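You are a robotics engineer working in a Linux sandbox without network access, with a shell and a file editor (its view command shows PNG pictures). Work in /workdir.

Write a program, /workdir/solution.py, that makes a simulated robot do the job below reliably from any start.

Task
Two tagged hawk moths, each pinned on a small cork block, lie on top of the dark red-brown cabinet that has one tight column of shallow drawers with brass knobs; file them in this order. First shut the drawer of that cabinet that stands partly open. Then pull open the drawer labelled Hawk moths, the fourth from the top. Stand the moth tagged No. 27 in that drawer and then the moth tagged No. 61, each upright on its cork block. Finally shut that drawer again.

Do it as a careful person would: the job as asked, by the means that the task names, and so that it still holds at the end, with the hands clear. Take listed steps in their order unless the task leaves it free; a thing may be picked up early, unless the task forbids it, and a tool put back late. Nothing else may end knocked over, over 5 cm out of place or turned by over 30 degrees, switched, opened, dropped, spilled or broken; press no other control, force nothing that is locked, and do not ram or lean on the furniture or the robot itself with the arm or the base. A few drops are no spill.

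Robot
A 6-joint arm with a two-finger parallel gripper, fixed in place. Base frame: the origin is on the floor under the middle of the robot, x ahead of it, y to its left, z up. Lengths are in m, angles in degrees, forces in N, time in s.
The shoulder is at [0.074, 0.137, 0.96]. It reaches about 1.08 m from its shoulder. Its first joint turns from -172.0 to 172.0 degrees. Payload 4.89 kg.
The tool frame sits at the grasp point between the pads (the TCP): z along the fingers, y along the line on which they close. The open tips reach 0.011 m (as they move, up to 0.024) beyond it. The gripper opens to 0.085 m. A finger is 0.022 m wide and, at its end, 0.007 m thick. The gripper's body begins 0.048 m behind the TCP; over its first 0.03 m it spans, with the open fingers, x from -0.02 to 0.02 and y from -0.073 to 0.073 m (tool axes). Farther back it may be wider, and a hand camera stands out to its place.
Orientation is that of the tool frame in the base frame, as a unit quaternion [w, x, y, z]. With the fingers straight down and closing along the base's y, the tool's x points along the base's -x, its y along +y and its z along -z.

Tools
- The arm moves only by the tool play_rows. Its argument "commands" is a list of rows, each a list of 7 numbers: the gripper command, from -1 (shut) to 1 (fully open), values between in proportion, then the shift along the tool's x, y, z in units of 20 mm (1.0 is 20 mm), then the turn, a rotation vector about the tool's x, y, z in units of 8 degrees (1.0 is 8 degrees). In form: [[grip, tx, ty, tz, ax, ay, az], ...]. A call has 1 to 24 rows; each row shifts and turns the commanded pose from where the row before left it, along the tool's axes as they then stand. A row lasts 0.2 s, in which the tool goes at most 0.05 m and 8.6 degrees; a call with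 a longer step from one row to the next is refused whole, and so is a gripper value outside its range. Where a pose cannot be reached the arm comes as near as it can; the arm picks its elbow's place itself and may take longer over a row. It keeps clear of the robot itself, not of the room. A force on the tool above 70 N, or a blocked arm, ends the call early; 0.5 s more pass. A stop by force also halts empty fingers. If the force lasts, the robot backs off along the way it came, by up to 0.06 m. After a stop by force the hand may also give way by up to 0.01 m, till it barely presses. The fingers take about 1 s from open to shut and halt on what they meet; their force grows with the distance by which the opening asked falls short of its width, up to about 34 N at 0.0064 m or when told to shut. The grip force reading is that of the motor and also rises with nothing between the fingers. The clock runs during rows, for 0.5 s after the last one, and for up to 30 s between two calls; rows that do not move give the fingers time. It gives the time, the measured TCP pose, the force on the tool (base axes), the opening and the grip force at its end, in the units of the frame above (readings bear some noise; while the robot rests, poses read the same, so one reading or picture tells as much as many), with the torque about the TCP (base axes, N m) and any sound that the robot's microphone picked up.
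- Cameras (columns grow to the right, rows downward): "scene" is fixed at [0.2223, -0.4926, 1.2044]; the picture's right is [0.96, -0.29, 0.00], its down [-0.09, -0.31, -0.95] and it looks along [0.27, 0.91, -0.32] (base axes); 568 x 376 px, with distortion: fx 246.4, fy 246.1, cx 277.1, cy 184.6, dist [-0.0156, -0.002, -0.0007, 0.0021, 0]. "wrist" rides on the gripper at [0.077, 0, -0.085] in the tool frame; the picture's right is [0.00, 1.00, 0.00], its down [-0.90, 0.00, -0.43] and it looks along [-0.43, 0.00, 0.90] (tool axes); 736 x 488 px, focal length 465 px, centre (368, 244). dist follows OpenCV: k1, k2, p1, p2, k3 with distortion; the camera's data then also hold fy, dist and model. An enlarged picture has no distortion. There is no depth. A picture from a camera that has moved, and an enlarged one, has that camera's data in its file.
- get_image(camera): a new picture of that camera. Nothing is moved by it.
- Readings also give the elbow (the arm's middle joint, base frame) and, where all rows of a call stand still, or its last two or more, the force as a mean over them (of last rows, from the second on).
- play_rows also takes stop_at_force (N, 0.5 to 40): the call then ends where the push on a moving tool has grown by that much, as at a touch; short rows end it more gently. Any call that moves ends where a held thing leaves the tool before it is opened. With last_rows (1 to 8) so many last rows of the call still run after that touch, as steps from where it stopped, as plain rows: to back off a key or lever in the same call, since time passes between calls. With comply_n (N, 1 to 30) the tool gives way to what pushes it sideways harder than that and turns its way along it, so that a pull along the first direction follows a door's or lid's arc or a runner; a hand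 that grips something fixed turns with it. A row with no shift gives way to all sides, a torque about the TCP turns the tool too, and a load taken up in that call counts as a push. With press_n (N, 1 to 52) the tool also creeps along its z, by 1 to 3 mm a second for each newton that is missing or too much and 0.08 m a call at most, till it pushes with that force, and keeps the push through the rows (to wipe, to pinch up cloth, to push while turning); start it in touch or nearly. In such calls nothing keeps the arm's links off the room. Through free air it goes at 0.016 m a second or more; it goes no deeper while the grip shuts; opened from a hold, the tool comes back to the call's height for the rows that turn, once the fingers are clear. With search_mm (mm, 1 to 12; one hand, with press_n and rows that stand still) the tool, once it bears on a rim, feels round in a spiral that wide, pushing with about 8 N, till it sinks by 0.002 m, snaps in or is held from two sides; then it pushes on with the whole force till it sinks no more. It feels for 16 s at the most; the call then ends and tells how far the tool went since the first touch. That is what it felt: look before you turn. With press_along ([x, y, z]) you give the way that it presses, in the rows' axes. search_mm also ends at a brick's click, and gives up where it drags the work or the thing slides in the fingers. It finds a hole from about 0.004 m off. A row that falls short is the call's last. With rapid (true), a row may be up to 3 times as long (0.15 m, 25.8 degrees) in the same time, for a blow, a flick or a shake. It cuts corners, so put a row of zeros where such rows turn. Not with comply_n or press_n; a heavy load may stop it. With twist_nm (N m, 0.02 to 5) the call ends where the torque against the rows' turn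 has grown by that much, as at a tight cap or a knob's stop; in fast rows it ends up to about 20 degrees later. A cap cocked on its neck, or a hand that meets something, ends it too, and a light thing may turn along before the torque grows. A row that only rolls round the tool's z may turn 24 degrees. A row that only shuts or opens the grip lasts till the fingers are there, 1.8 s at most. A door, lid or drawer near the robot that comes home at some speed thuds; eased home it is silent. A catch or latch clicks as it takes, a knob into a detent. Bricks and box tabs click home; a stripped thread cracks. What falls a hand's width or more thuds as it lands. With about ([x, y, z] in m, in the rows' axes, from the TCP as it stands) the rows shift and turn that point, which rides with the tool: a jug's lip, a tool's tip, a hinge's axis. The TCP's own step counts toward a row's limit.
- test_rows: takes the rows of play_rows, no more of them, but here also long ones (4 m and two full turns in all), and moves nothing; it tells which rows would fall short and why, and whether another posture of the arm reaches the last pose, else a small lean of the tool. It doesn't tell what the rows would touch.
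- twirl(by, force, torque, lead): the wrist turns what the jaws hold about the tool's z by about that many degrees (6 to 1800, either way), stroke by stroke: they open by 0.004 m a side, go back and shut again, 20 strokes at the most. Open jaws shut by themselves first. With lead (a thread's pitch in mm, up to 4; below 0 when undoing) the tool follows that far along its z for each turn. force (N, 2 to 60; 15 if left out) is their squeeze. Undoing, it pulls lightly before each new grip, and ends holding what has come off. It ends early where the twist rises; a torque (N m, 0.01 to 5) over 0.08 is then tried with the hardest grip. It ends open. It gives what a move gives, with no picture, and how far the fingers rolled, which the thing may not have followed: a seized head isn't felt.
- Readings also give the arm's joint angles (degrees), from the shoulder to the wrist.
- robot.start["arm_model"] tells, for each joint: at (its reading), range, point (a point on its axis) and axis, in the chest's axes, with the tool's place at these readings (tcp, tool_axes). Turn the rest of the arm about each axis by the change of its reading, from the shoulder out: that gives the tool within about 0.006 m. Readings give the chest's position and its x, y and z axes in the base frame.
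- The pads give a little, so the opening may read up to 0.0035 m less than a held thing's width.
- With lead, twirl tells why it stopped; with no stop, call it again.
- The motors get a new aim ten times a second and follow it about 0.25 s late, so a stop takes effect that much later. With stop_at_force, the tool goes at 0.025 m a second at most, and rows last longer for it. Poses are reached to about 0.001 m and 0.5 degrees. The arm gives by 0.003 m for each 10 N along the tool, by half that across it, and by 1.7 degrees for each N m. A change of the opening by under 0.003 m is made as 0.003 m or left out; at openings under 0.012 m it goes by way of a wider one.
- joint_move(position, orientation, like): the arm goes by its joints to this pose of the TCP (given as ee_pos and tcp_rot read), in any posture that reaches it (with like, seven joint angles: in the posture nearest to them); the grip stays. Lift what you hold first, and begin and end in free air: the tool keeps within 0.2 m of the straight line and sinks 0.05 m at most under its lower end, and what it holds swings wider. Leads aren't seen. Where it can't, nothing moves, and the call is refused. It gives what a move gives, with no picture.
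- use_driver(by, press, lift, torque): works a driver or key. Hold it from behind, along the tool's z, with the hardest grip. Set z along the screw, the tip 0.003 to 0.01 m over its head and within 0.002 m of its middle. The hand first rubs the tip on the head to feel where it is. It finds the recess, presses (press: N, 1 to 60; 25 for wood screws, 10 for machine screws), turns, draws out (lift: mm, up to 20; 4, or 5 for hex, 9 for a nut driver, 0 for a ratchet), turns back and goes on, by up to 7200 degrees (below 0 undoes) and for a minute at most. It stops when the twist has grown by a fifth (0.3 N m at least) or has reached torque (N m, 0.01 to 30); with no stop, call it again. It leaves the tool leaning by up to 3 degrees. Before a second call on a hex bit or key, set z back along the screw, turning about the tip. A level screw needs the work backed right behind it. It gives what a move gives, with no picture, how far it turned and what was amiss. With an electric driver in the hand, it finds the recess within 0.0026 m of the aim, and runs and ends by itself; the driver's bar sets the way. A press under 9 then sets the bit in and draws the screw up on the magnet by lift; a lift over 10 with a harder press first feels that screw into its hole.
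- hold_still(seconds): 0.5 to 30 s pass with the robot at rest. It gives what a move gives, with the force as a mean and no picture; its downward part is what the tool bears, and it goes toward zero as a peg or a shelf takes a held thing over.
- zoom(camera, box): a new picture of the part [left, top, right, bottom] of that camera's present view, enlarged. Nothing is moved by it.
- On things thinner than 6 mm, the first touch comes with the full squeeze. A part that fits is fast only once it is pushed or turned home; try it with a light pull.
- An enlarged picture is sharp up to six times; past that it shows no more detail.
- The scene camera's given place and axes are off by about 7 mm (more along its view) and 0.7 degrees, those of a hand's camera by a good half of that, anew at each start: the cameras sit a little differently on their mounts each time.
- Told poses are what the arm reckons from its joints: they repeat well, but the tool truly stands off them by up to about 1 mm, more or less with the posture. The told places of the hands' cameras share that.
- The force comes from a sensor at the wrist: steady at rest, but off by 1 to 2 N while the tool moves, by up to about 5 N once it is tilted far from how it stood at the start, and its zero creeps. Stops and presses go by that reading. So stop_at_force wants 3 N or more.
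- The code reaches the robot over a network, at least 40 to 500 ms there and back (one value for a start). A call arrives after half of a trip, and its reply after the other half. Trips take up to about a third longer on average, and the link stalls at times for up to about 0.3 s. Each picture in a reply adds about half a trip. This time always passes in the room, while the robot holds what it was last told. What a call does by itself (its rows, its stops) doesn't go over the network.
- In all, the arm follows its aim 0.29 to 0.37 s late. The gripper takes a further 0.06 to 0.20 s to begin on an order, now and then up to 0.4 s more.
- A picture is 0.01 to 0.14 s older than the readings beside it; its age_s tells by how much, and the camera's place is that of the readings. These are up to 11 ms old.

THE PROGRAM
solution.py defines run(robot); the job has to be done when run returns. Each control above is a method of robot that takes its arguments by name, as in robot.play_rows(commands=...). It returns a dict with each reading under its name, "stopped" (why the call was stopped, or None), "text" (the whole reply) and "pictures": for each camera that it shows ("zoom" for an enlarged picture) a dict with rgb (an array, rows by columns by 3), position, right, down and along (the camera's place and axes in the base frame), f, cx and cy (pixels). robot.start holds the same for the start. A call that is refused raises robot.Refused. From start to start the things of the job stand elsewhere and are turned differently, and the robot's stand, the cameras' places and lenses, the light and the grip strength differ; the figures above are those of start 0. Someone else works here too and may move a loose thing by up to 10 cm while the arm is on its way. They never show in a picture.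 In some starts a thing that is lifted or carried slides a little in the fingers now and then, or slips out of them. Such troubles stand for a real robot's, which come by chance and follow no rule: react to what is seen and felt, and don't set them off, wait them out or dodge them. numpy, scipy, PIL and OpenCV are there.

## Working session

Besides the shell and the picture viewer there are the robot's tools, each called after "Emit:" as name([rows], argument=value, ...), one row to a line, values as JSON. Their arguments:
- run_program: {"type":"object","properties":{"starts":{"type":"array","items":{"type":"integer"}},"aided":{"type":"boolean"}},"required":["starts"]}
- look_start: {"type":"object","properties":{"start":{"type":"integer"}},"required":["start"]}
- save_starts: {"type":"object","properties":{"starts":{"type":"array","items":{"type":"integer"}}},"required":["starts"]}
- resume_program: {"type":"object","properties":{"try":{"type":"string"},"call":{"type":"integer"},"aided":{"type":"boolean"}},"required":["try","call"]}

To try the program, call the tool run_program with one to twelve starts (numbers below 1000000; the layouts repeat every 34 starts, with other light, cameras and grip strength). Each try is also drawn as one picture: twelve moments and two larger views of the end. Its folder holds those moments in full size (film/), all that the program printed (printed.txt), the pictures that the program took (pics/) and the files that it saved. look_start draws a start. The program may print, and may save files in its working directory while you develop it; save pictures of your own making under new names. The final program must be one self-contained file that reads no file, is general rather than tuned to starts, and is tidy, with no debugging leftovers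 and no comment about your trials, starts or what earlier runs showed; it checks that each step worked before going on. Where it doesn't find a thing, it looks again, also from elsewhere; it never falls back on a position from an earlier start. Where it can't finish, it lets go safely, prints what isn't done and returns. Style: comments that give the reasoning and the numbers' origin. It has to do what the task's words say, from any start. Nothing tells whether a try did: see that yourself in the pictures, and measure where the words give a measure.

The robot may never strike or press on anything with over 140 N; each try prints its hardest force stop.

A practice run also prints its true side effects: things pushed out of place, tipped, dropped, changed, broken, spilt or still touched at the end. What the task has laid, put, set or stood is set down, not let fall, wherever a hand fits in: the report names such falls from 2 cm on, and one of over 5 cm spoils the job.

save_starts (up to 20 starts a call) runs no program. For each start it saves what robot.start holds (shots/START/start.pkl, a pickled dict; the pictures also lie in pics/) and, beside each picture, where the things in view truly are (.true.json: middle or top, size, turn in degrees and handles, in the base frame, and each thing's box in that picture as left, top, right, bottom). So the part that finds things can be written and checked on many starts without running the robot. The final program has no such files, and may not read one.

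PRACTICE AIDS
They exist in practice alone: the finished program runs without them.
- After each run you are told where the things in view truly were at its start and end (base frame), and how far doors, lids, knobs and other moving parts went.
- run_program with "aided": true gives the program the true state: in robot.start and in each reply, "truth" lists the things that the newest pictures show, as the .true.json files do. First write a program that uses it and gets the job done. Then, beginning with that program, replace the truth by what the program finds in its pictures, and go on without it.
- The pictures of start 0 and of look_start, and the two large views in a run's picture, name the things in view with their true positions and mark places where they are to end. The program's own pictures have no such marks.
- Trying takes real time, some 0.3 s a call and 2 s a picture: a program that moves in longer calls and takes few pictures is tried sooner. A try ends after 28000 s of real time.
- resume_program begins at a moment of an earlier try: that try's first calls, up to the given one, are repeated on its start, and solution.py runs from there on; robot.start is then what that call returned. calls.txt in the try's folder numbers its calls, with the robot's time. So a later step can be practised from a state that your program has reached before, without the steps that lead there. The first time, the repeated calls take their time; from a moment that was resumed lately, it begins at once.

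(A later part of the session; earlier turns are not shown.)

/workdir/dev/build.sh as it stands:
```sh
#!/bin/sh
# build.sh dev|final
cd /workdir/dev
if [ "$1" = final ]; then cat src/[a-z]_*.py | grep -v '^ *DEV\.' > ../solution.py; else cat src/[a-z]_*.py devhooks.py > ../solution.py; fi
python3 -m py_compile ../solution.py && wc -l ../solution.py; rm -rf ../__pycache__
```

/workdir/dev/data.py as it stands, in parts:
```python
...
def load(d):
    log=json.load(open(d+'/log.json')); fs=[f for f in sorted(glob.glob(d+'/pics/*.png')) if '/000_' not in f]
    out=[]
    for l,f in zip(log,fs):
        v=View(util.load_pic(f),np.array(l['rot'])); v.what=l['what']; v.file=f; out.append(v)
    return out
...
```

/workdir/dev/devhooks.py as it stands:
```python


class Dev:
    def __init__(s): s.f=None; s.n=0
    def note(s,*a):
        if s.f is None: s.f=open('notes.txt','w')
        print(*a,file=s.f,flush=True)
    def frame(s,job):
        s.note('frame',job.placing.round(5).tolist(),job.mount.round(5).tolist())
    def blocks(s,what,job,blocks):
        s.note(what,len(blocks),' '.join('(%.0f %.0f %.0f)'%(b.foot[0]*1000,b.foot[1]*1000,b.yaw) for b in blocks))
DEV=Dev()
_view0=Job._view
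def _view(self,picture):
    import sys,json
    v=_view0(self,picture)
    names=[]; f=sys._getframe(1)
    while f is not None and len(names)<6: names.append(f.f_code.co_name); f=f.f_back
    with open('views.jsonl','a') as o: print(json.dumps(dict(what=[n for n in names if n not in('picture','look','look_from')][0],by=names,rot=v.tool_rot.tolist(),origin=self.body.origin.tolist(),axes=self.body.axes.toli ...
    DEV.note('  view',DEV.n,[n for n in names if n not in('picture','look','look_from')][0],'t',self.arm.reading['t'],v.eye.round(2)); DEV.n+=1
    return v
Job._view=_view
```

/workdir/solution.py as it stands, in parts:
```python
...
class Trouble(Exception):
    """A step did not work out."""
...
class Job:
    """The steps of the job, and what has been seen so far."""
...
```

View /workdir/dev/t.png

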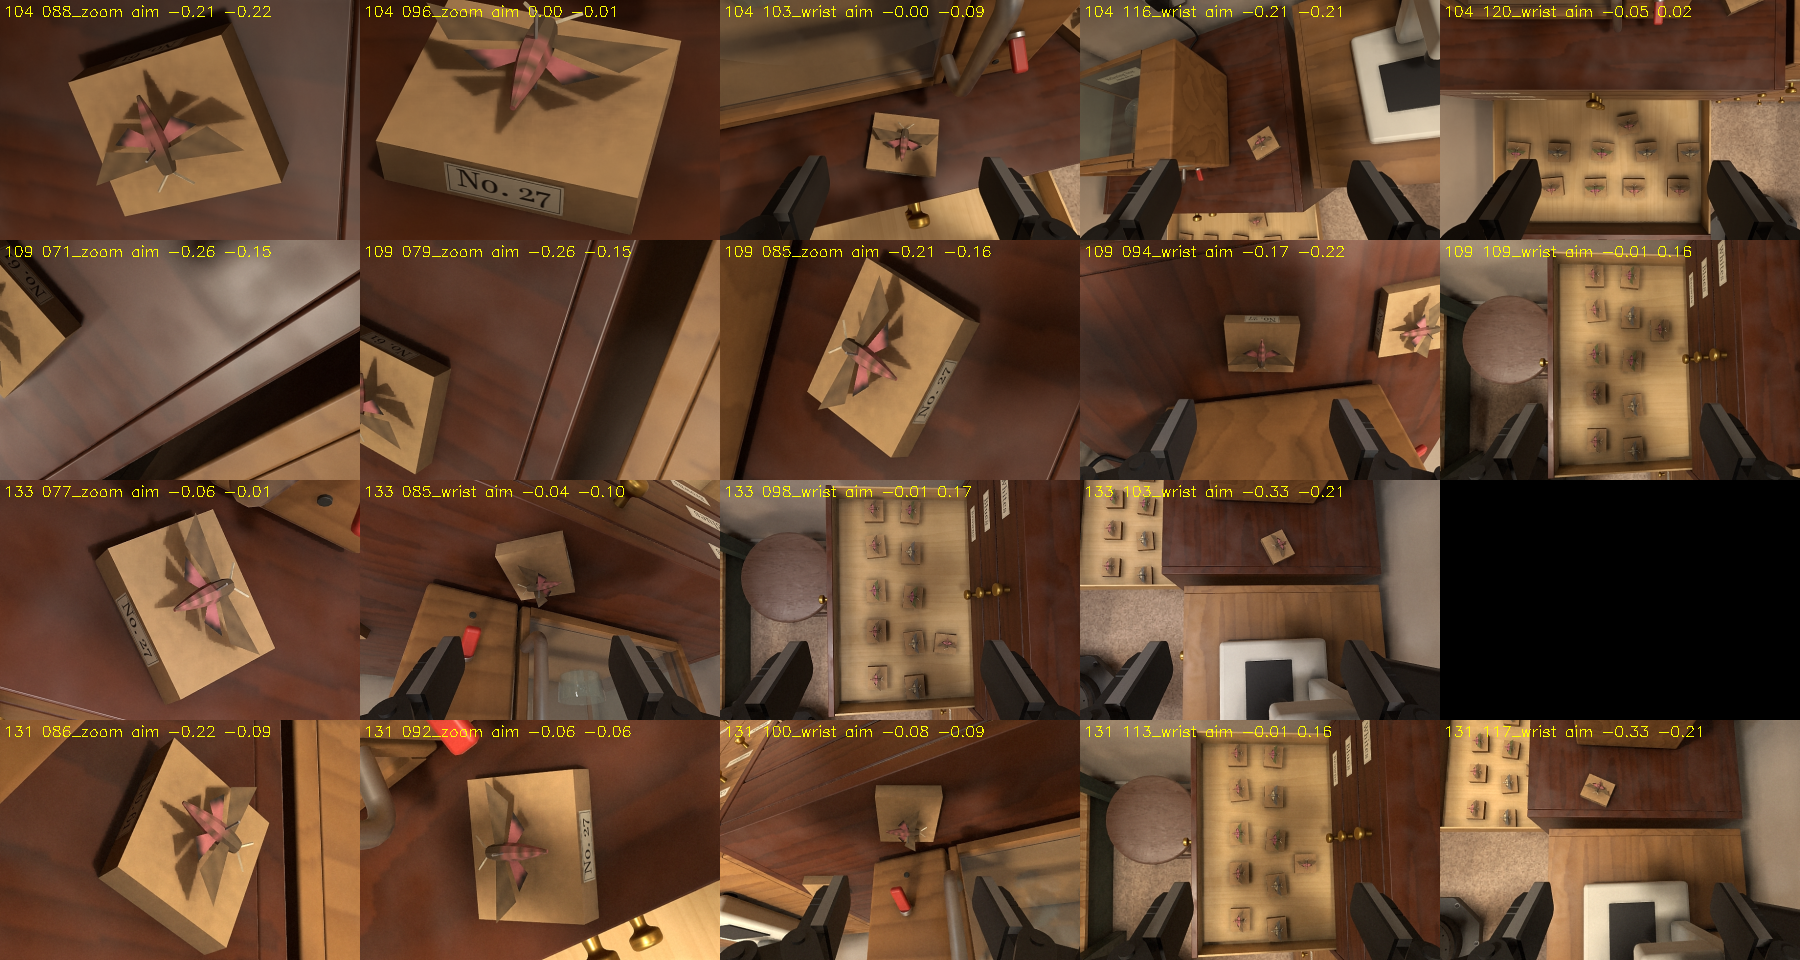

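```bash
cd /workdir; for s in 103 104 105 128; do echo "== $s"; awk '{printf "%s:%s:%s ",$1,$2,substr($4,1,1)}' runs/014_start$s/calls.txt | cut -d' ' -f52-112; done; python3 - <<'E'
import json
t=json.load(open('/workdir/shots/3/pics/000_scene.true.json'))
print([x for x in t['things'] if 'whites' in x['name']])
import pickle
d=pickle.load(open('/workdir/shots/3/start.pkl','rb')); print(d.keys())
E
```

```text
== 103
52:111.2:p 53:112.4:h 54:112.6:g 55:117.8:p 56:118.9:p 57:120.1:h 58:120.3:g 59:127.1:p 60:132.2:p 61:133.3:p 62:134.5:h 63:134.7:g 64:138.8:p 65:140.7:p 66:141.8:p 67:143.0:h 68:143.2:g 69:143.5:z 70:146.4:p 71:148.3:p 72:149.4:p 73:150.6:h 74:150.8:g 75:151.1:z 76:153.9:p 77:156.5:p 78:161.0:p 79:162.1:p 80:163.3:h 81:163.5:g 82:167.3:p 83:169.6:p 84:174.3:p 85:175.8:p 86:177.7:p 87:181.5:p 88:184.9:p 89:186.4:p 90:187.6:h 91:187.9:g 92:194.7:p 93:199.7:p 94:200.8:p 95:202.0:h 96:202.2:g 97:205.7:p 98:206.9:p 99:208.1:h 100:208.3:g 101:212.9:p 102:218.4:p 103:219.6:h 104:219.8:g 105:223.6:p 106:226.0:p 107:228.4:p 108:232.8:p 109:234.2:p 110:236.1:p 111:239.3:p 112:241.6:p
== 104
52:116.0:p 53:117.3:h 54:117.5:g 55:123.0:p 56:124.1:p 57:125.4:h 58:125.7:g 59:132.4:p 60:137.5:p 61:138.7:p 62:140.0:h 63:140.3:g 64:144.3:p 65:147.5:p 66:148.7:p 67:150.0:h 68:150.3:g 69:150.8:z 70:153.7:p 71:157.1:p 72:159.9:p 73:161.1:p 74:162.4:h 75:162.7:g 76:163.1:z 77:165.7:p 78:167.7:p 79:169.7:p 80:170.8:p 81:172.1:h 82:172.4:g 83:176.4:p 84:178.2:p 85:183.9:p 86:185.7:p 87:187.7:p 88:189.4:p 89:192.9:p 90:194.3:p 91:195.6:h 92:195.9:g 93:199.9:p 94:201.1:p 95:202.4:h 96:202.7:g 97:205.9:p 98:207.1:p 99:208.4:h 100:208.7:g 101:212.8:p 102:218.2:p 103:219.5:h 104:219.7:g 105:223.7:p 106:226.2:p 107:229.1:p 108:233.3:p 109:234.7:p 110:236.3:p 111:238.3:p 112:240.4:p
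== 105
52:99.4:h 53:99.4:g 54:103.9:p 55:104.9:p 56:105.9:h 57:106.0:g 58:110.9:p 59:111.9:p 60:112.9:h 61:113.0:g 62:116.9:p 63:117.8:p 64:118.9:h 65:118.9:g 66:119.0:z 67:124.2:p 68:126.2:p 69:128.3:p 70:129.4:p 71:130.8:p 72:131.7:p 73:132.8:h 74:132.8:g 75:132.9:z 76:136.4:p 77:139.4:p 78:140.8:p 79:142.9:p 80:147.4:p 81:149.0:p 82:150.1:p 83:151.2:h 84:151.2:g 85:154.8:p 86:157.0:p 87:162.6:p 88:166.8:p 89:168.3:p 90:170.0:p 91:171.9:p 92:175.8:p 93:177.0:p 94:178.0:h 95:178.1:g 96:183.2:p 97:184.1:p 98:185.2:h 99:185.2:g 100:189.3:p 101:193.1:p 102:197.2:p 103:198.4:p 104:199.3:p 105:200.3:h 106:200.4:g 107:204.0:p 108:205.6:p 109:211.1:p 110:216.6:p 111:218.0:p 112:222.1:p
== 128
52:97.3:p 53:98.2:p 54:99.2:h 55:99.2:g 56:103.8:p 57:104.7:p 58:105.7:h 59:105.8:g 60:110.4:p 61:111.2:p 62:112.3:h 63:112.3:g 64:118.1:p 65:119.9:p 66:120.7:p 67:121.8:h 68:121.8:g 69:121.9:z 70:124.7:p 71:129.9:p 72:132.0:p 73:133.0:h 74:133.1:g 75:136.6:p 76:138.6:p 77:143.9:p 78:148.1:p 79:149.3:p 80:151.0:p 81:152.7:p 82:156.3:p 83:157.5:p 84:158.6:h 85:158.6:g 86:162.9:p 87:163.8:p 88:164.8:h 89:164.9:g 90:169.4:p 91:174.9:p 92:177.7:p 93:178.6:p 94:179.6:h 95:179.7:g 96:183.2:p 97:185.2:p 98:190.7:p 99:194.8:p 100:198.8:p 101:200.1:p 102:201.7:p 103:205.5:p 104:206.7:p 105:207.8:h 106:207.8:g 107:210.1:p 108:210.9:p 109:212.0:h 110:212.0:g 111:216.4:p 112:221.9:p
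[{'name': 'whites drawer', 'centre': [0.43, -0.655, 0.823], 'handles': [[0.43, -0.455, 0.839]], 'moves': 'slides', 'axis': [0.0, 1.0, 0.0], 'now': 0.0, 'shut_open': [0.0, 0.346], 'box': [76, 192, 237, 230]}]
dict_keys(['stopped', 'text', 't', 'ee_pos', 'tcp_rot', 'ft_force', 'torque', 'finger_gap', 'grip_force', 'joint angles', 'elbow', 'chest position', 'chest axes', 'pictures', 'arm_model'])
```

View /workdir/runs/014_start104/film.png

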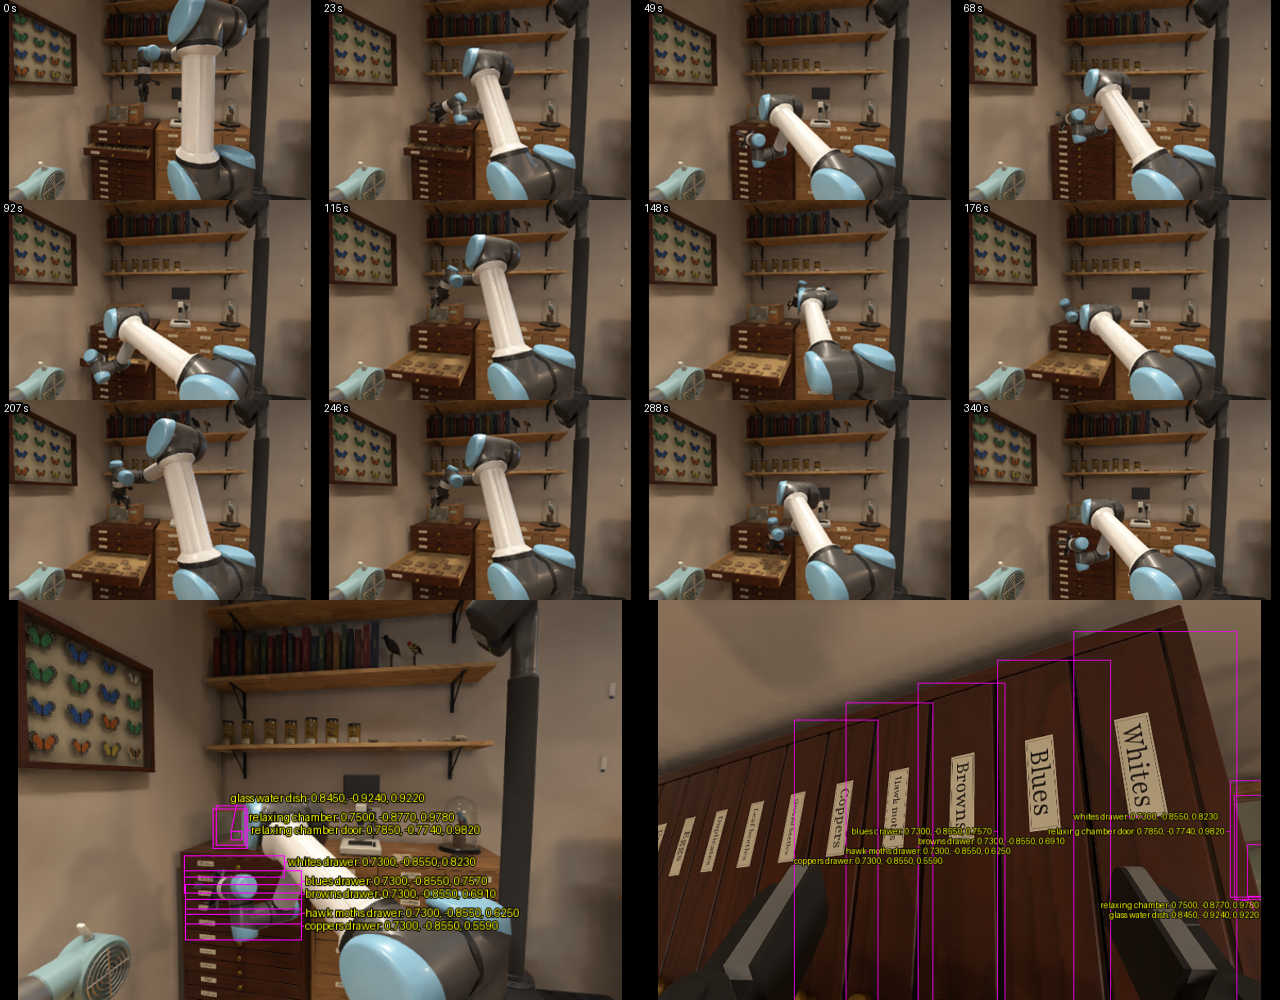

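```bash
cd /workdir/dev; cp ../solution.py final_59b8.py; cat > touchtest.py <<'E'

_run0=run
def run(robot):
    import sys
    state={'job':None,'last':None}
    init0=Job.__init__
    def init(self,r): init0(self,r); state['job']=self
    Job.__init__=init
    class Spy:
        def __getattr__(s,n): return getattr(robot,n)
        def play_rows(s,**k):
            r=robot.play_rows(**k); job=state['job']
            if job.openings[3]>0.3 and job.collection:
                t=robot.get_image(camera='scene').get('truth')
                t=t['things'] if isinstance(t,dict) and 'things' in t else t
                if isinstance(t,dict): t=sum((v['things'] if isinstance(v,dict) else v for v in t.values()),[])
                w=[repr(x['now']) for x in t if x['name']=='whites drawer'][:1]
                names=[]; f=sys._getframe(1)
                while f is not None and len(names)<4: names.append(f.f_code.co_name); f=f.f_back
                pos=(np.array(r['ee_pos'])-job.body.origin)@job.body.axes
                DEV.note('SPY',w,names,len(k['commands']),pos.round(3),np.round(r['ft_force'],1),r['joint angles'],(r['stopped'] or '')[:50])
            return r
    _run0(Spy())
E
sh build.sh dev; cat touchtest.py >> ../solution.py
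```

```text
1515 ../solution.py
```

Emit:
run_program(starts=[104,105,128], aided=true)

```text
start 104: the program ran to its end; ended at 315 s after 172 calls; force stops 0; side effects: none; picture: runs/015_start104/film.png
truly, at the start (base frame, m): browns drawer middle [0.73, -0.735, 0.691], slid to 0.12 (shut 0.0, open 0.346); hawk moths drawer middle [0.73, -0.855, 0.625], slid to 0.0 (shut 0.0, open 0.346); pinned hawk moth middle [0.731, -0.722, 0.9], turned 160.0 degrees; pinned hawk moth middle [0.518, -0.81, 0.9], turned 24.0 degrees
truly, at the end (base frame, m): browns drawer middle [0.73, -0.855, 0.691], slid to -0.0 (shut 0.0, open 0.346); hawk moths drawer middle [0.73, -0.855, 0.625], slid to -0.0 (shut 0.0, open 0.346); pinned hawk moth middle [0.831, -0.966, 0.626], turned -176.0 degrees; relaxing chamber door middle [0.785, -0.774, 0.982], turned to 0.0 degrees (shut 0.0, open 110.0); whites drawer middle [0.73, -0.855, 0.823], slid to -0.0 (shut 0.0, open 0.346); blues drawer middle [0.73, -0.855, 0.757], slid to 0.0 (shut 0.0, open 0.346); coppers drawer middle [0.73, -0.855, 0.559], slid to 0.0 (shut 0.0, open 0.346); relaxing chamber middle [0.75, -0.877, 0.978], turned -180.0 degrees; glass water dish middle [0.845, -0.924, 0.922], turned 180.0 degrees
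truly, parts that move: browns drawer slides from 0 (shut) to 346 (open) mm: 120 at the start, -0 to 120 on the way, -0 at the end; hawk moths drawer slides from 0 (shut) to 346 (open) mm: 0 at the start, 0 to 332.7 on the way, -0 at the end; cordless feather dryer switch turns from 0 (shut) to 50 (open) degrees: -0 at the start, -0 to -0 on the way, -0 at the end; relaxing chamber switch turns from 0 (shut) to 50 (open) degrees: -0 at the start, -0 to -0 on the way, -0 at the end; relaxing chamber door turns from 0 (shut) to 110 (open) degrees: 0 at the start, 0 to 0 on the way, 0 at the end; whites drawer slides from 0 (shut) to 346 (open) mm: 0 at the start, 0 to 0 on the way, -0 at the end; blues drawer slides from 0 (shut) to 346 (open) mm: 0 at the start, 0 to 0 on the way, 0 at the end; coppers drawer slides from 0 (shut) to 346 (open) mm: 0 at the start, 0 to 0 on the way, 0 at the end
Both moths are filed and the drawers are shut.

start 105: the program ran to its end; ended at 283 s after 182 calls; force stops 0; side effects: none; picture: runs/015_start105/film.png
truly, at the start (base frame, m): browns drawer middle [0.43, -0.535, 0.691], slid to 0.12 (shut 0.0, open 0.346); pinned hawk moth middle [0.424, -0.501, 0.9], turned -54.0 degrees; pinned hawk moth middle [0.23, -0.771, 0.9], turned 29.0 degrees; screen microscope middle [-0.07, -0.684, 1.053], turned -180.0 degrees; relaxing chamber switch middle [0.34, -0.556, 0.947], turned to -0.0 degrees (shut 0.0, open 50.0); ammonites drawer middle [-0.014, -0.673, 0.788], slid to 0.0 (shut 0.0, open 0.314); specimen slide middle [-0.25, -0.554, 0.877], turned 180.0 degrees; specimen slide middle [-0.25, -0.599, 0.877], turned -176.0 degrees; specimen slide middle [-0.25, -0.644, 0.877], turned -172.0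 degrees; relaxing chamber middle [0.45, -0.677, 0.978], turned -180.0 degrees
truly, at the end (base frame, m): browns drawer middle [0.43, -0.655, 0.691], slid to -0.0 (shut 0.0, open 0.346); hawk moths drawer middle [0.43, -0.655, 0.625], slid to -0.0 (shut 0.0, open 0.346); pinned hawk moth middle [0.268, -0.75, 0.626], turned -120.0 degrees; relaxing chamber door middle [0.485, -0.574, 0.982], turned to 0.0 degrees (shut 0.0, open 110.0); relaxing chamber switch middle [0.34, -0.556, 0.947], turned to -0.0 degrees (shut 0.0, open 50.0); whites drawer middle [0.43, -0.655, 0.823], slid to -0.0 (shut 0.0, open 0.346); blues drawer middle [0.43, -0.655, 0.757], slid to 0.0 (shut 0.0, open 0.346); relaxing chamber middle [0.45, -0.677, 0.978], turned -180.0 degrees; glass water dish middle [0.545, -0.724, 0.922], turned 180.0 degrees; coppers drawer middle [0.43, -0.655, 0.559], slid to 0.0 (shut 0.0, open 0.346)
truly, parts that move: browns drawer slides from 0 (shut) to 346 (open) mm: 120 at the start, -0 to 120 on the way, -0 at the end; relaxing chamber switch turns from 0 (shut) to 50 (open) degrees: -0 at the start, -0 to -0 on the way, -0 at the end; ammonites drawer slides from 0 (shut) to 314 (open) mm: 0 at the start, 0 to 0 on the way, 0 at the end; relaxing chamber door turns from 0 (shut) to 110 (open) degrees: 0 at the start, 0 to 0 on the way, 0 at the end; whites drawer slides from 0 (shut) to 346 (open) mm: 0 at the start, 0 to 0 on the way, -0 at the end; blues drawer slides from 0 (shut) to 346 (open) mm: 0 at the start, 0 to 0 on the way, 0 at the end; duplicates drawer slides from 0 (shut) to 346 (open) mm: 0 at the start, 0 to 0 on the way, 0 at the end; hawk moths drawer slides from 0 (shut) to 346 (open) mm: 0 at the start, 0 to 332.6 on the way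, -0 at the end
Both moths are filed and the drawers are shut.

start 128: the program ran to its end; ended at 249 s after 160 calls; force stops 0; side effects: none; picture: runs/015_start128/film.png
truly, at the start (base frame, m): browns drawer middle [0.48, -0.585, 0.691], slid to 0.12 (shut 0.0, open 0.346); pinned hawk moth middle [0.377, -0.579, 0.9], turned 7.0 degrees; pinned hawk moth middle [0.255, -0.723, 0.9], turned 38.0 degrees; relaxing chamber switch middle [0.39, -0.606, 0.947], turned to -0.0 degrees (shut 0.0, open 50.0); relaxing chamber door middle [0.535, -0.624, 0.982], turned to 0.0 degrees (shut 0.0, open 110.0); relaxing chamber middle [0.5, -0.727, 0.978], turned 180.0 degrees
truly, at the end (base frame, m): browns drawer middle [0.48, -0.705, 0.691], slid to -0.0 (shut 0.0, open 0.346); hawk moths drawer middle [0.48, -0.705, 0.625], slid to -0.0 (shut 0.0, open 0.346); pinned hawk moth middle [0.562, -0.588, 0.626], turned 90.0 degrees; relaxing chamber door middle [0.535, -0.624, 0.982], turned to 0.0 degrees (shut 0.0, open 110.0); relaxing chamber switch middle [0.39, -0.606, 0.947], turned to -0.0 degrees (shut 0.0, open 50.0); whites drawer middle [0.48, -0.705, 0.823], slid to -0.0 (shut 0.0, open 0.346); blues drawer middle [0.48, -0.705, 0.757], slid to 0.0 (shut 0.0, open 0.346); relaxing chamber middle [0.5, -0.727, 0.978], turned 180.0 degrees; glass water dish middle [0.595, -0.774, 0.922], turned 180.0 degrees; coppers drawer middle [0.48, -0.705, 0.559], slid to 0.0 (shut 0.0, open 0.346)
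truly, parts that move: browns drawer slides from 0 (shut) to 346 (open) mm: 120 at the start, -0 to 120 on the way, -0 at the end; relaxing chamber switch turns from 0 (shut) to 50 (open) degrees: -0 at the start, -0 to -0 on the way, -0 at the end; relaxing chamber door turns from 0 (shut) to 110 (open) degrees: 0 at the start, 0 to 0 on the way, 0 at the end; whites drawer slides from 0 (shut) to 346 (open) mm: 0 at the start, 0 to 0 on the way, -0 at the end; blues drawer slides from 0 (shut) to 346 (open) mm: 0 at the start, 0 to 0 on the way, 0 at the end; duplicates drawer slides from 0 (shut) to 346 (open) mm: 0 at the start, 0 to 0 on the way, 0 at the end; hawk moths drawer slides from 0 (shut) to 346 (open) mm: 0 at the start, 0 to 331.8 on the way, -0 at the end; coppers drawer slides from 0 (shut) to 346 (open) mm: 0 at the start, 0 to 0 on the way, 0 at the end
Both moths are filed and the drawers are shut.
```

```bash
cd /workdir; cp dev/final_59b8.py solution.py; for d in runs/015_*; do echo "== $d"; grep -e '^frame' $d/notes.txt | cut -c1-60; grep -e SPY -e '^plan' -e '^down' $d/notes.txt | awk '{k=$2} /SPY/ && k!="[]" && k!=last {print prev2; print prev; print "CHANGE " $0; last=k} {prev2=prev; prev=$0}' | cut -c1-230; grep SPY $d/notes.txt | awk '{print $2}' | uniq -c | tr '\n' ' '; echo; done
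```

```text
== runs/015_start104
frame [0.73098, -0.65634, -0.01865] [-0.00304, -0.00134, 0.0
SPY [] ['follow', 'go', 'look', 'look_from'] 13 [-0.405 -0.048  1.162] [-0.1  0.9  0.4] [-90.3, 17.8, 0.0, 84.4, 133.5, 55.9, 105.9] 
SPY [] ['set_gap', 'look', 'look_from', 'find_moths'] 1 [-0.405 -0.048  1.162] [-0.2  1.   0. ] [-90.3, 17.8, 0.0, 84.4, 133.5, 56.0, 105.9] 
CHANGE SPY ['-0.0'] ['follow', 'go', 'look', 'look_from'] 24 [-0.216 -0.032  1.123] [-0.5  0.6  0.1] [-68.0, 32.0, 0.0, 61.2, 118.1, 82.9, -25.8] 
      2 []      20 ['-0.0']       5 []       5 ['-0.0']       2 []       2 ['-0.0']       8 []       1 ['-0.0'] 
== runs/015_start105
frame [0.42922, -0.45441, 0.06845] [0.00136, -0.00086, 0.007
SPY [] ['follow', 'go', 'look', 'look_from'] 14 [-0.193 -0.079  1.316] [ 0.2 -0.2 -0.4] [-86.0, 17.1, 0.0, 42.5, 55.4, 88.8, 12.5] 
SPY [] ['set_gap', 'look', 'look_from', 'find_moths'] 1 [-0.192 -0.079  1.316] [ 0.4 -0.2 -0.4] [-86.0, 17.1, 0.0, 42.5, 55.4, 88.8, 12.6] 
CHANGE SPY ['-0.0'] ['follow', 'go', 'look', 'read'] 10 [-0.139 -0.087  1.046] [-0.5 -0.1 -0.3] [-93.0, 25.0, 0.0, 75.5, 65.7, 59.0, -35.8] 
      2 []      11 ['-0.0']       1 []       9 ['-0.0']       5 []       3 ['-0.0']       2 []       7 ['-0.0']       9 []       1 ['-0.0'] 
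== runs/015_start128
frame [0.4791, -0.50477, 0.02528] [0.00261, -0.00475, -0.005
SPY [] ['follow', 'go', 'look', 'look_from'] 13 [-0.245 -0.101  1.315] [-0.1 -0.9  0.4] [-89.5, 11.9, 0.0, 56.1, 82.4, 81.6, 92.8] 
SPY [] ['set_gap', 'look', 'look_from', 'find_moths'] 1 [-0.244 -0.101  1.315] [-0.3 -0.6  0. ] [-89.5, 11.9, 0.0, 56.1, 82.4, 81.7, 92.8] 
CHANGE SPY ['-0.0'] ['follow', 'go', 'look', 'look_from'] 15 [-0.05  -0.057  1.202] [ 0.6 -0.6 -0.6] [-68.2, 25.1, 0.0, 50.2, 75.1, 89.8, 21.6] 
      2 []      15 ['-0.0']       6 []       5 ['-0.0']      12 []       1 ['-0.0'] 
```

```bash
cd /workdir/dev; sed -e 's/if job.openings\[3\]>0.3 and job.collection:/if True:/' -e "s/t=robot.get_image(camera='scene').get('truth')/t=robot.get_image(camera='scene').get('truth'); t2=robot.get_image(camera='wrist').get('truth')/" -e "s/                w=\[repr/                t2=t2['things'] if isinstance(t2,dict) and 'things' in t2 else t2\n                if isinstance(t2,dict): t2=sum((v['things'] if isinstance(v,dict) else v for v in t2.values()),[])\n                t=list(t)+list(t2)\n                w=[repr/" touchtest.py > touchtest2.py; cat >> touchtest2.py <<'E'
def _stop(self,tag): raise Trouble('end of test')
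Job.file_moth=_stop
E
sh build.sh dev; cat touchtest2.py >> ../solution.py; python3 -m py_compile ../solution.py; rm -rf ../__pycache__
```

```text
1515 ../solution.py
```

Emit:
run_program(starts=[104,105], aided=true)

```text
start 104: the program ran to its end; ended at 153 s after 131 calls; force stops 0; side effects: none; picture: runs/016_start104/film.png
truly, at the start (base frame, m): browns drawer middle [0.73, -0.735, 0.691], slid to 0.12 (shut 0.0, open 0.346); hawk moths drawer middle [0.73, -0.855, 0.625], slid to 0.0 (shut 0.0, open 0.346); pinned hawk moth middle [0.731, -0.722, 0.9], turned 160.0 degrees; pinned hawk moth middle [0.518, -0.81, 0.9], turned 24.0 degrees
truly, at the end (base frame, m): browns drawer middle [0.73, -0.855, 0.691], slid to -0.0 (shut 0.0, open 0.346); hawk moths drawer middle [0.73, -0.523, 0.625], slid to 0.3325 (shut 0.0, open 0.346); pinned hawk moth middle [0.731, -0.722, 0.9], turned 160.0 degrees; hawk moths drawer compartment top [0.73, -0.568, 0.614], turned 180.0 degrees; pinned hawk moth middle [0.518, -0.81, 0.9], turned 24.0 degrees; relaxing chamber door middle [0.785, -0.774, 0.982], turned to 0.0 degrees (shut 0.0, open 110.0); relaxing chamber middle [0.75, -0.877, 0.978], turned -180.0 degrees
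truly, parts that move: browns drawer slides from 0 (shut) to 346 (open) mm: 120 at the start, -0 to 120 on the way, -0 at the end; hawk moths drawer slides from 0 (shut) to 346 (open) mm: 0 at the start, 0 to 332.5 on the way, 332.5 at the end; cordless feather dryer switch turns from 0 (shut) to 50 (open) degrees: -0 at the start, -0 to -0 on the way, -0 at the end; relaxing chamber switch turns from 0 (shut) to 50 (open) degrees: -0 at the start, -0 to -0 on the way, -0 at the end; relaxing chamber door turns from 0 (shut) to 110 (open) degrees: 0 at the start, 0 to 0 on the way, 0 at the end; whites drawer slides from 0 (shut) to 346 (open) mm: 0 at the start, 0 to 0 on the way, -0 at the end; blues drawer slides from 0 (shut) to 346 (open) mm: 0 at the start, 0 to 0 on the way, 0 at the end; coppers drawer slides from 0 (shut) to 346 (open) mm: 0 at the start, 0 to 0 on the way, 0 at the end
Stopped: end of test.  Not done: file No. 27; file No. 61; see that all stand upright; shut the Hawk moths drawer.

start 105: the program ran to its end; ended at 114 s after 137 calls; force stops 0; side effects: none; picture: runs/016_start105/film.png
truly, at the start (base frame, m): browns drawer middle [0.43, -0.535, 0.691], slid to 0.12 (shut 0.0, open 0.346); pinned hawk moth middle [0.424, -0.501, 0.9], turned -54.0 degrees; pinned hawk moth middle [0.23, -0.771, 0.9], turned 29.0 degrees; screen microscope middle [-0.07, -0.684, 1.053], turned -180.0 degrees; relaxing chamber switch middle [0.34, -0.556, 0.947], turned to -0.0 degrees (shut 0.0, open 50.0); ammonites drawer middle [-0.014, -0.673, 0.788], slid to 0.0 (shut 0.0, open 0.314); specimen slide middle [-0.25, -0.554, 0.877], turned 180.0 degrees; specimen slide middle [-0.25, -0.599, 0.877], turned -176.0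 degrees; specimen slide middle [-0.25, -0.644, 0.877], turned -172.0 degrees; relaxing chamber middle [0.45, -0.677, 0.978], turned -180.0 degrees
truly, at the end (base frame, m): browns drawer middle [0.43, -0.655, 0.691], slid to -0.0 (shut 0.0, open 0.346); hawk moths drawer middle [0.43, -0.323, 0.625], slid to 0.332 (shut 0.0, open 0.346); pinned hawk moth middle [0.424, -0.501, 0.9], turned -54.0 degrees; hawk moths drawer compartment top [0.43, -0.368, 0.614], turned 180.0 degrees; pinned hawk moth middle [0.23, -0.771, 0.9], turned 29.0 degrees; relaxing chamber switch middle [0.34, -0.556, 0.947], turned to -0.0 degrees (shut 0.0, open 50.0); relaxing chamber door middle [0.485, -0.574, 0.982], turned to 0.0 degrees (shut 0.0, open 110.0); relaxing chamber middle [0.45, -0.677, 0.978], turned -180.0 degrees
truly, parts that move: browns drawer slides from 0 (shut) to 346 (open) mm: 120 at the start, -0 to 120 on the way, -0 at the end; relaxing chamber switch turns from 0 (shut) to 50 (open) degrees: -0 at the start, -0 to -0 on the way, -0 at the end; ammonites drawer slides from 0 (shut) to 314 (open) mm: 0 at the start, 0 to 0 on the way, 0 at the end; relaxing chamber door turns from 0 (shut) to 110 (open) degrees: 0 at the start, 0 to 0 on the way, 0 at the end; whites drawer slides from 0 (shut) to 346 (open) mm: 0 at the start, 0 to 0 on the way, -0 at the end; blues drawer slides from 0 (shut) to 346 (open) mm: 0 at the start, 0 to 0 on the way, 0 at the end; coppers drawer slides from 0 (shut) to 346 (open) mm: 0 at the start, 0 to 0 on the way, 0 at the end; hawk moths drawer slides from 0 (shut) to 346 (open) mm: 0 at the start, 0 to 332 on the way, 332 at the end
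Stopped: end of test.  Not done: file No. 27; file No. 61; see that all stand upright; shut the Hawk moths drawer.
```

```bash
cd /workdir; cp dev/final_59b8.py solution.py; for d in runs/016_*; do echo "== $d"; grep -e SPY $d/notes.txt | awk '{k=$2} k=="[]" {buf=buf "\n" $0; next} k!=last {print prev buf; print "CHANGE " $0; last=k} {prev=$0; buf=""}' | cut -c1-230; grep SPY $d/notes.txt | awk '{print $2}' | uniq -c | tr '\n' ' '; echo; done
```

```text
== runs/016_start104

SPY [] ['follow', 'go', 'find_cabinet', 'run'] 9 [ 0.442 -0.193  1.183] [ 0.3 -0.3  0.1] [-45.0, -18.2, 0.0, 103.1, 97.1, 90.0, 0.0] 
SPY [] ['follow', 'go', 'look', 'look_from'] 13 [0.017 0.306 0.974] [-0.8  0.2  0.3] [-31.3, 33.6, 0.0, 79.3, 132.9, 103.1, 32.2] 
SPY [] ['set_gap', 'look', 'look_from', 'study_fronts'] 1 [0.017 0.306 0.974] [-0.5  0.   0.8] [-31.3, 33.6, 0.0, 79.4, 133.1, 103.0, 32.1] 
SPY [] ['follow', 'go', 'look', 'look_from'] 8 [0.147 0.357 0.979] [-0.7 -0.2  0.3] [-17.0, 58.1, 0.0, 39.5, 108.0, 133.6, 5.2] 
SPY [] ['set_gap', 'look', 'look_from', 'study_fronts'] 1 [0.147 0.357 0.979] [-1.  -0.7  0.2] [-17.0, 58.1, 0.0, 39.6, 108.1, 133.6, 5.2] 
CHANGE SPY ['0.0'] ['follow', 'go', 'look', 'look_from'] 23 [-0.026  0.172  1.022] [ 0.6  0.5 -0.1] [-55.8, 34.1, 0.0, 96.9, 185.2, 53.9, 73.7] 
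SPY ['0.0'] ['follow', 'line', 'shut_drawer', 'shut_open_drawers'] 2 [-0.05   0.016  0.838] [-0.1 -0.3 -0.1] [-43.1, 86.6, 0.0, 42.7, 219.6, 137.3, 89.8] 
CHANGE SPY ['-0.0'] ['follow', 'line', 'shut_drawer', 'shut_open_drawers'] 1 [-0.05   0.007  0.839] [ 0.1  1.3 -0.8] [-43.6, 87.2, 0.0, 41.0, 218.6, 136.7, 89.8] stopped in row 1: the force on the tool changed by
      5 []      15 ['0.0']      10 ['-0.0']       8 [] 
== runs/016_start105

SPY [] ['follow', 'go', 'find_cabinet', 'run'] 17 [ 0.443 -0.193  1.182] [-0.1 -0.5 -0.1] [-44.8, -17.9, 0.0, 102.9, 96.8, 90.2, 0.1] 
SPY [] ['follow', 'go', 'look', 'look_from'] 7 [0.017 0.306 0.974] [-0.1  0.   0.2] [-31.5, -12.4, 0.0, 135.6, 143.9, 102.2, 30.0] 
SPY [] ['set_gap', 'look', 'look_from', 'study_fronts'] 1 [0.017 0.306 0.974] [-0.2  0.2  0.2] [-31.5, -12.4, 0.0, 135.6, 143.8, 102.2, 30.0] 
SPY [] ['follow', 'go', 'look', 'look_from'] 12 [0.152 0.371 0.964] [-0.3 -0.3  1.5] [-3.9, 17.6, 0.0, 109.7, 125.8, 138.3, 2.0] 
SPY [] ['set_gap', 'look', 'look_from', 'study_fronts'] 1 [0.152 0.371 0.964] [-0.3  0.   1.3] [-3.8, 17.6, 0.0, 109.8, 125.9, 138.4, 2.1] 
CHANGE SPY ['0.0'] ['follow', 'go', 'look', 'look_from'] 22 [-0.052  0.188  1.016] [ 0.1 -0.1  0.1] [-82.3, -25.4, 0.0, 139.4, 123.4, 50.5, 37.7] 
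SPY ['0.0'] ['follow', 'line', 'shut_drawer', 'shut_open_drawers'] 2 [0.05  0.019 0.848] [-0.4  0.7  2.1] [-42.9, 50.9, 0.0, 118.6, 231.4, 133.5, 50.4] 
CHANGE SPY ['-0.0'] ['follow', 'line', 'shut_drawer', 'shut_open_drawers'] 1 [0.05  0.006 0.848] [-0.5  2.1  1.2] [-44.1, 51.2, 0.0, 117.4, 231.0, 132.4, 49.6] stopped in row 1: the force on the tool changed by
      5 []      14 ['0.0']      13 ['-0.0']       8 [] 
```

```bash
cd /workdir; md5sum solution.py dev/final_59b8.py; ls runs | tail -30; grep -n "AJAR" dev/src/*.py; grep -n -i "opening" runs/016_start104/notes.txt runs/016_start105/notes.txt | head -40
```

```text
59b8e71ba3358d8df16142ee15e3d749  solution.py
59b8e71ba3358d8df16142ee15e3d749  dev/final_59b8.py
012_start26
012_start28
012_start29
012_start32
012_start33
013_start1
013_start2
013_start20
013_start25
013_start3
013_start5
013_start7
013_start8
014_start102
014_start103
014_start104
014_start105
014_start107
014_start109
014_start110
014_start122
014_start128
014_start131
014_start133
014_start135
015_start104
015_start105
015_start128
016_start104
016_start105
dev/src/g_job.py:6:AJAR = 0.0025               # the pictures tell a drawer's opening to about 0.001 m
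dev/src/g_job.py:35:        if self.openings[HAWK_MOTHS] > AJAR:
dev/src/g_job.py:134:            self.openings[index] = np.median(outs) if np.median(outs) > AJAR else 0.0
runs/016_start104/notes.txt:13:openings {2: 120.2, 1: 0.3, 0: 0.3}
runs/016_start104/notes.txt:23:openings {0: 3.4, 1: 1.7, 2: 1.2, 3: 1.0}
runs/016_start104/notes.txt:35:openings {0: 1.5, 1: 1.1, 2: 0.8, 3: 0.6}
runs/016_start104/notes.txt:54:openings {3: 332.3, 2: -1.8, 1: -4.8}
runs/016_start105/notes.txt:12:openings {2: 119.8, 1: -0.0, 0: 0.1}
runs/016_start105/notes.txt:24:openings {3: 0.5, 2: 1.0, 1: 1.8, 0: 3.6}
runs/016_start105/notes.txt:35:openings {3: -0.2, 2: 0.1, 1: 0.2, 0: 0.3}
runs/016_start105/notes.txt:56:openings {8: 4.8, 3: 332.6, 2: 4.4, 1: 7.8}
```

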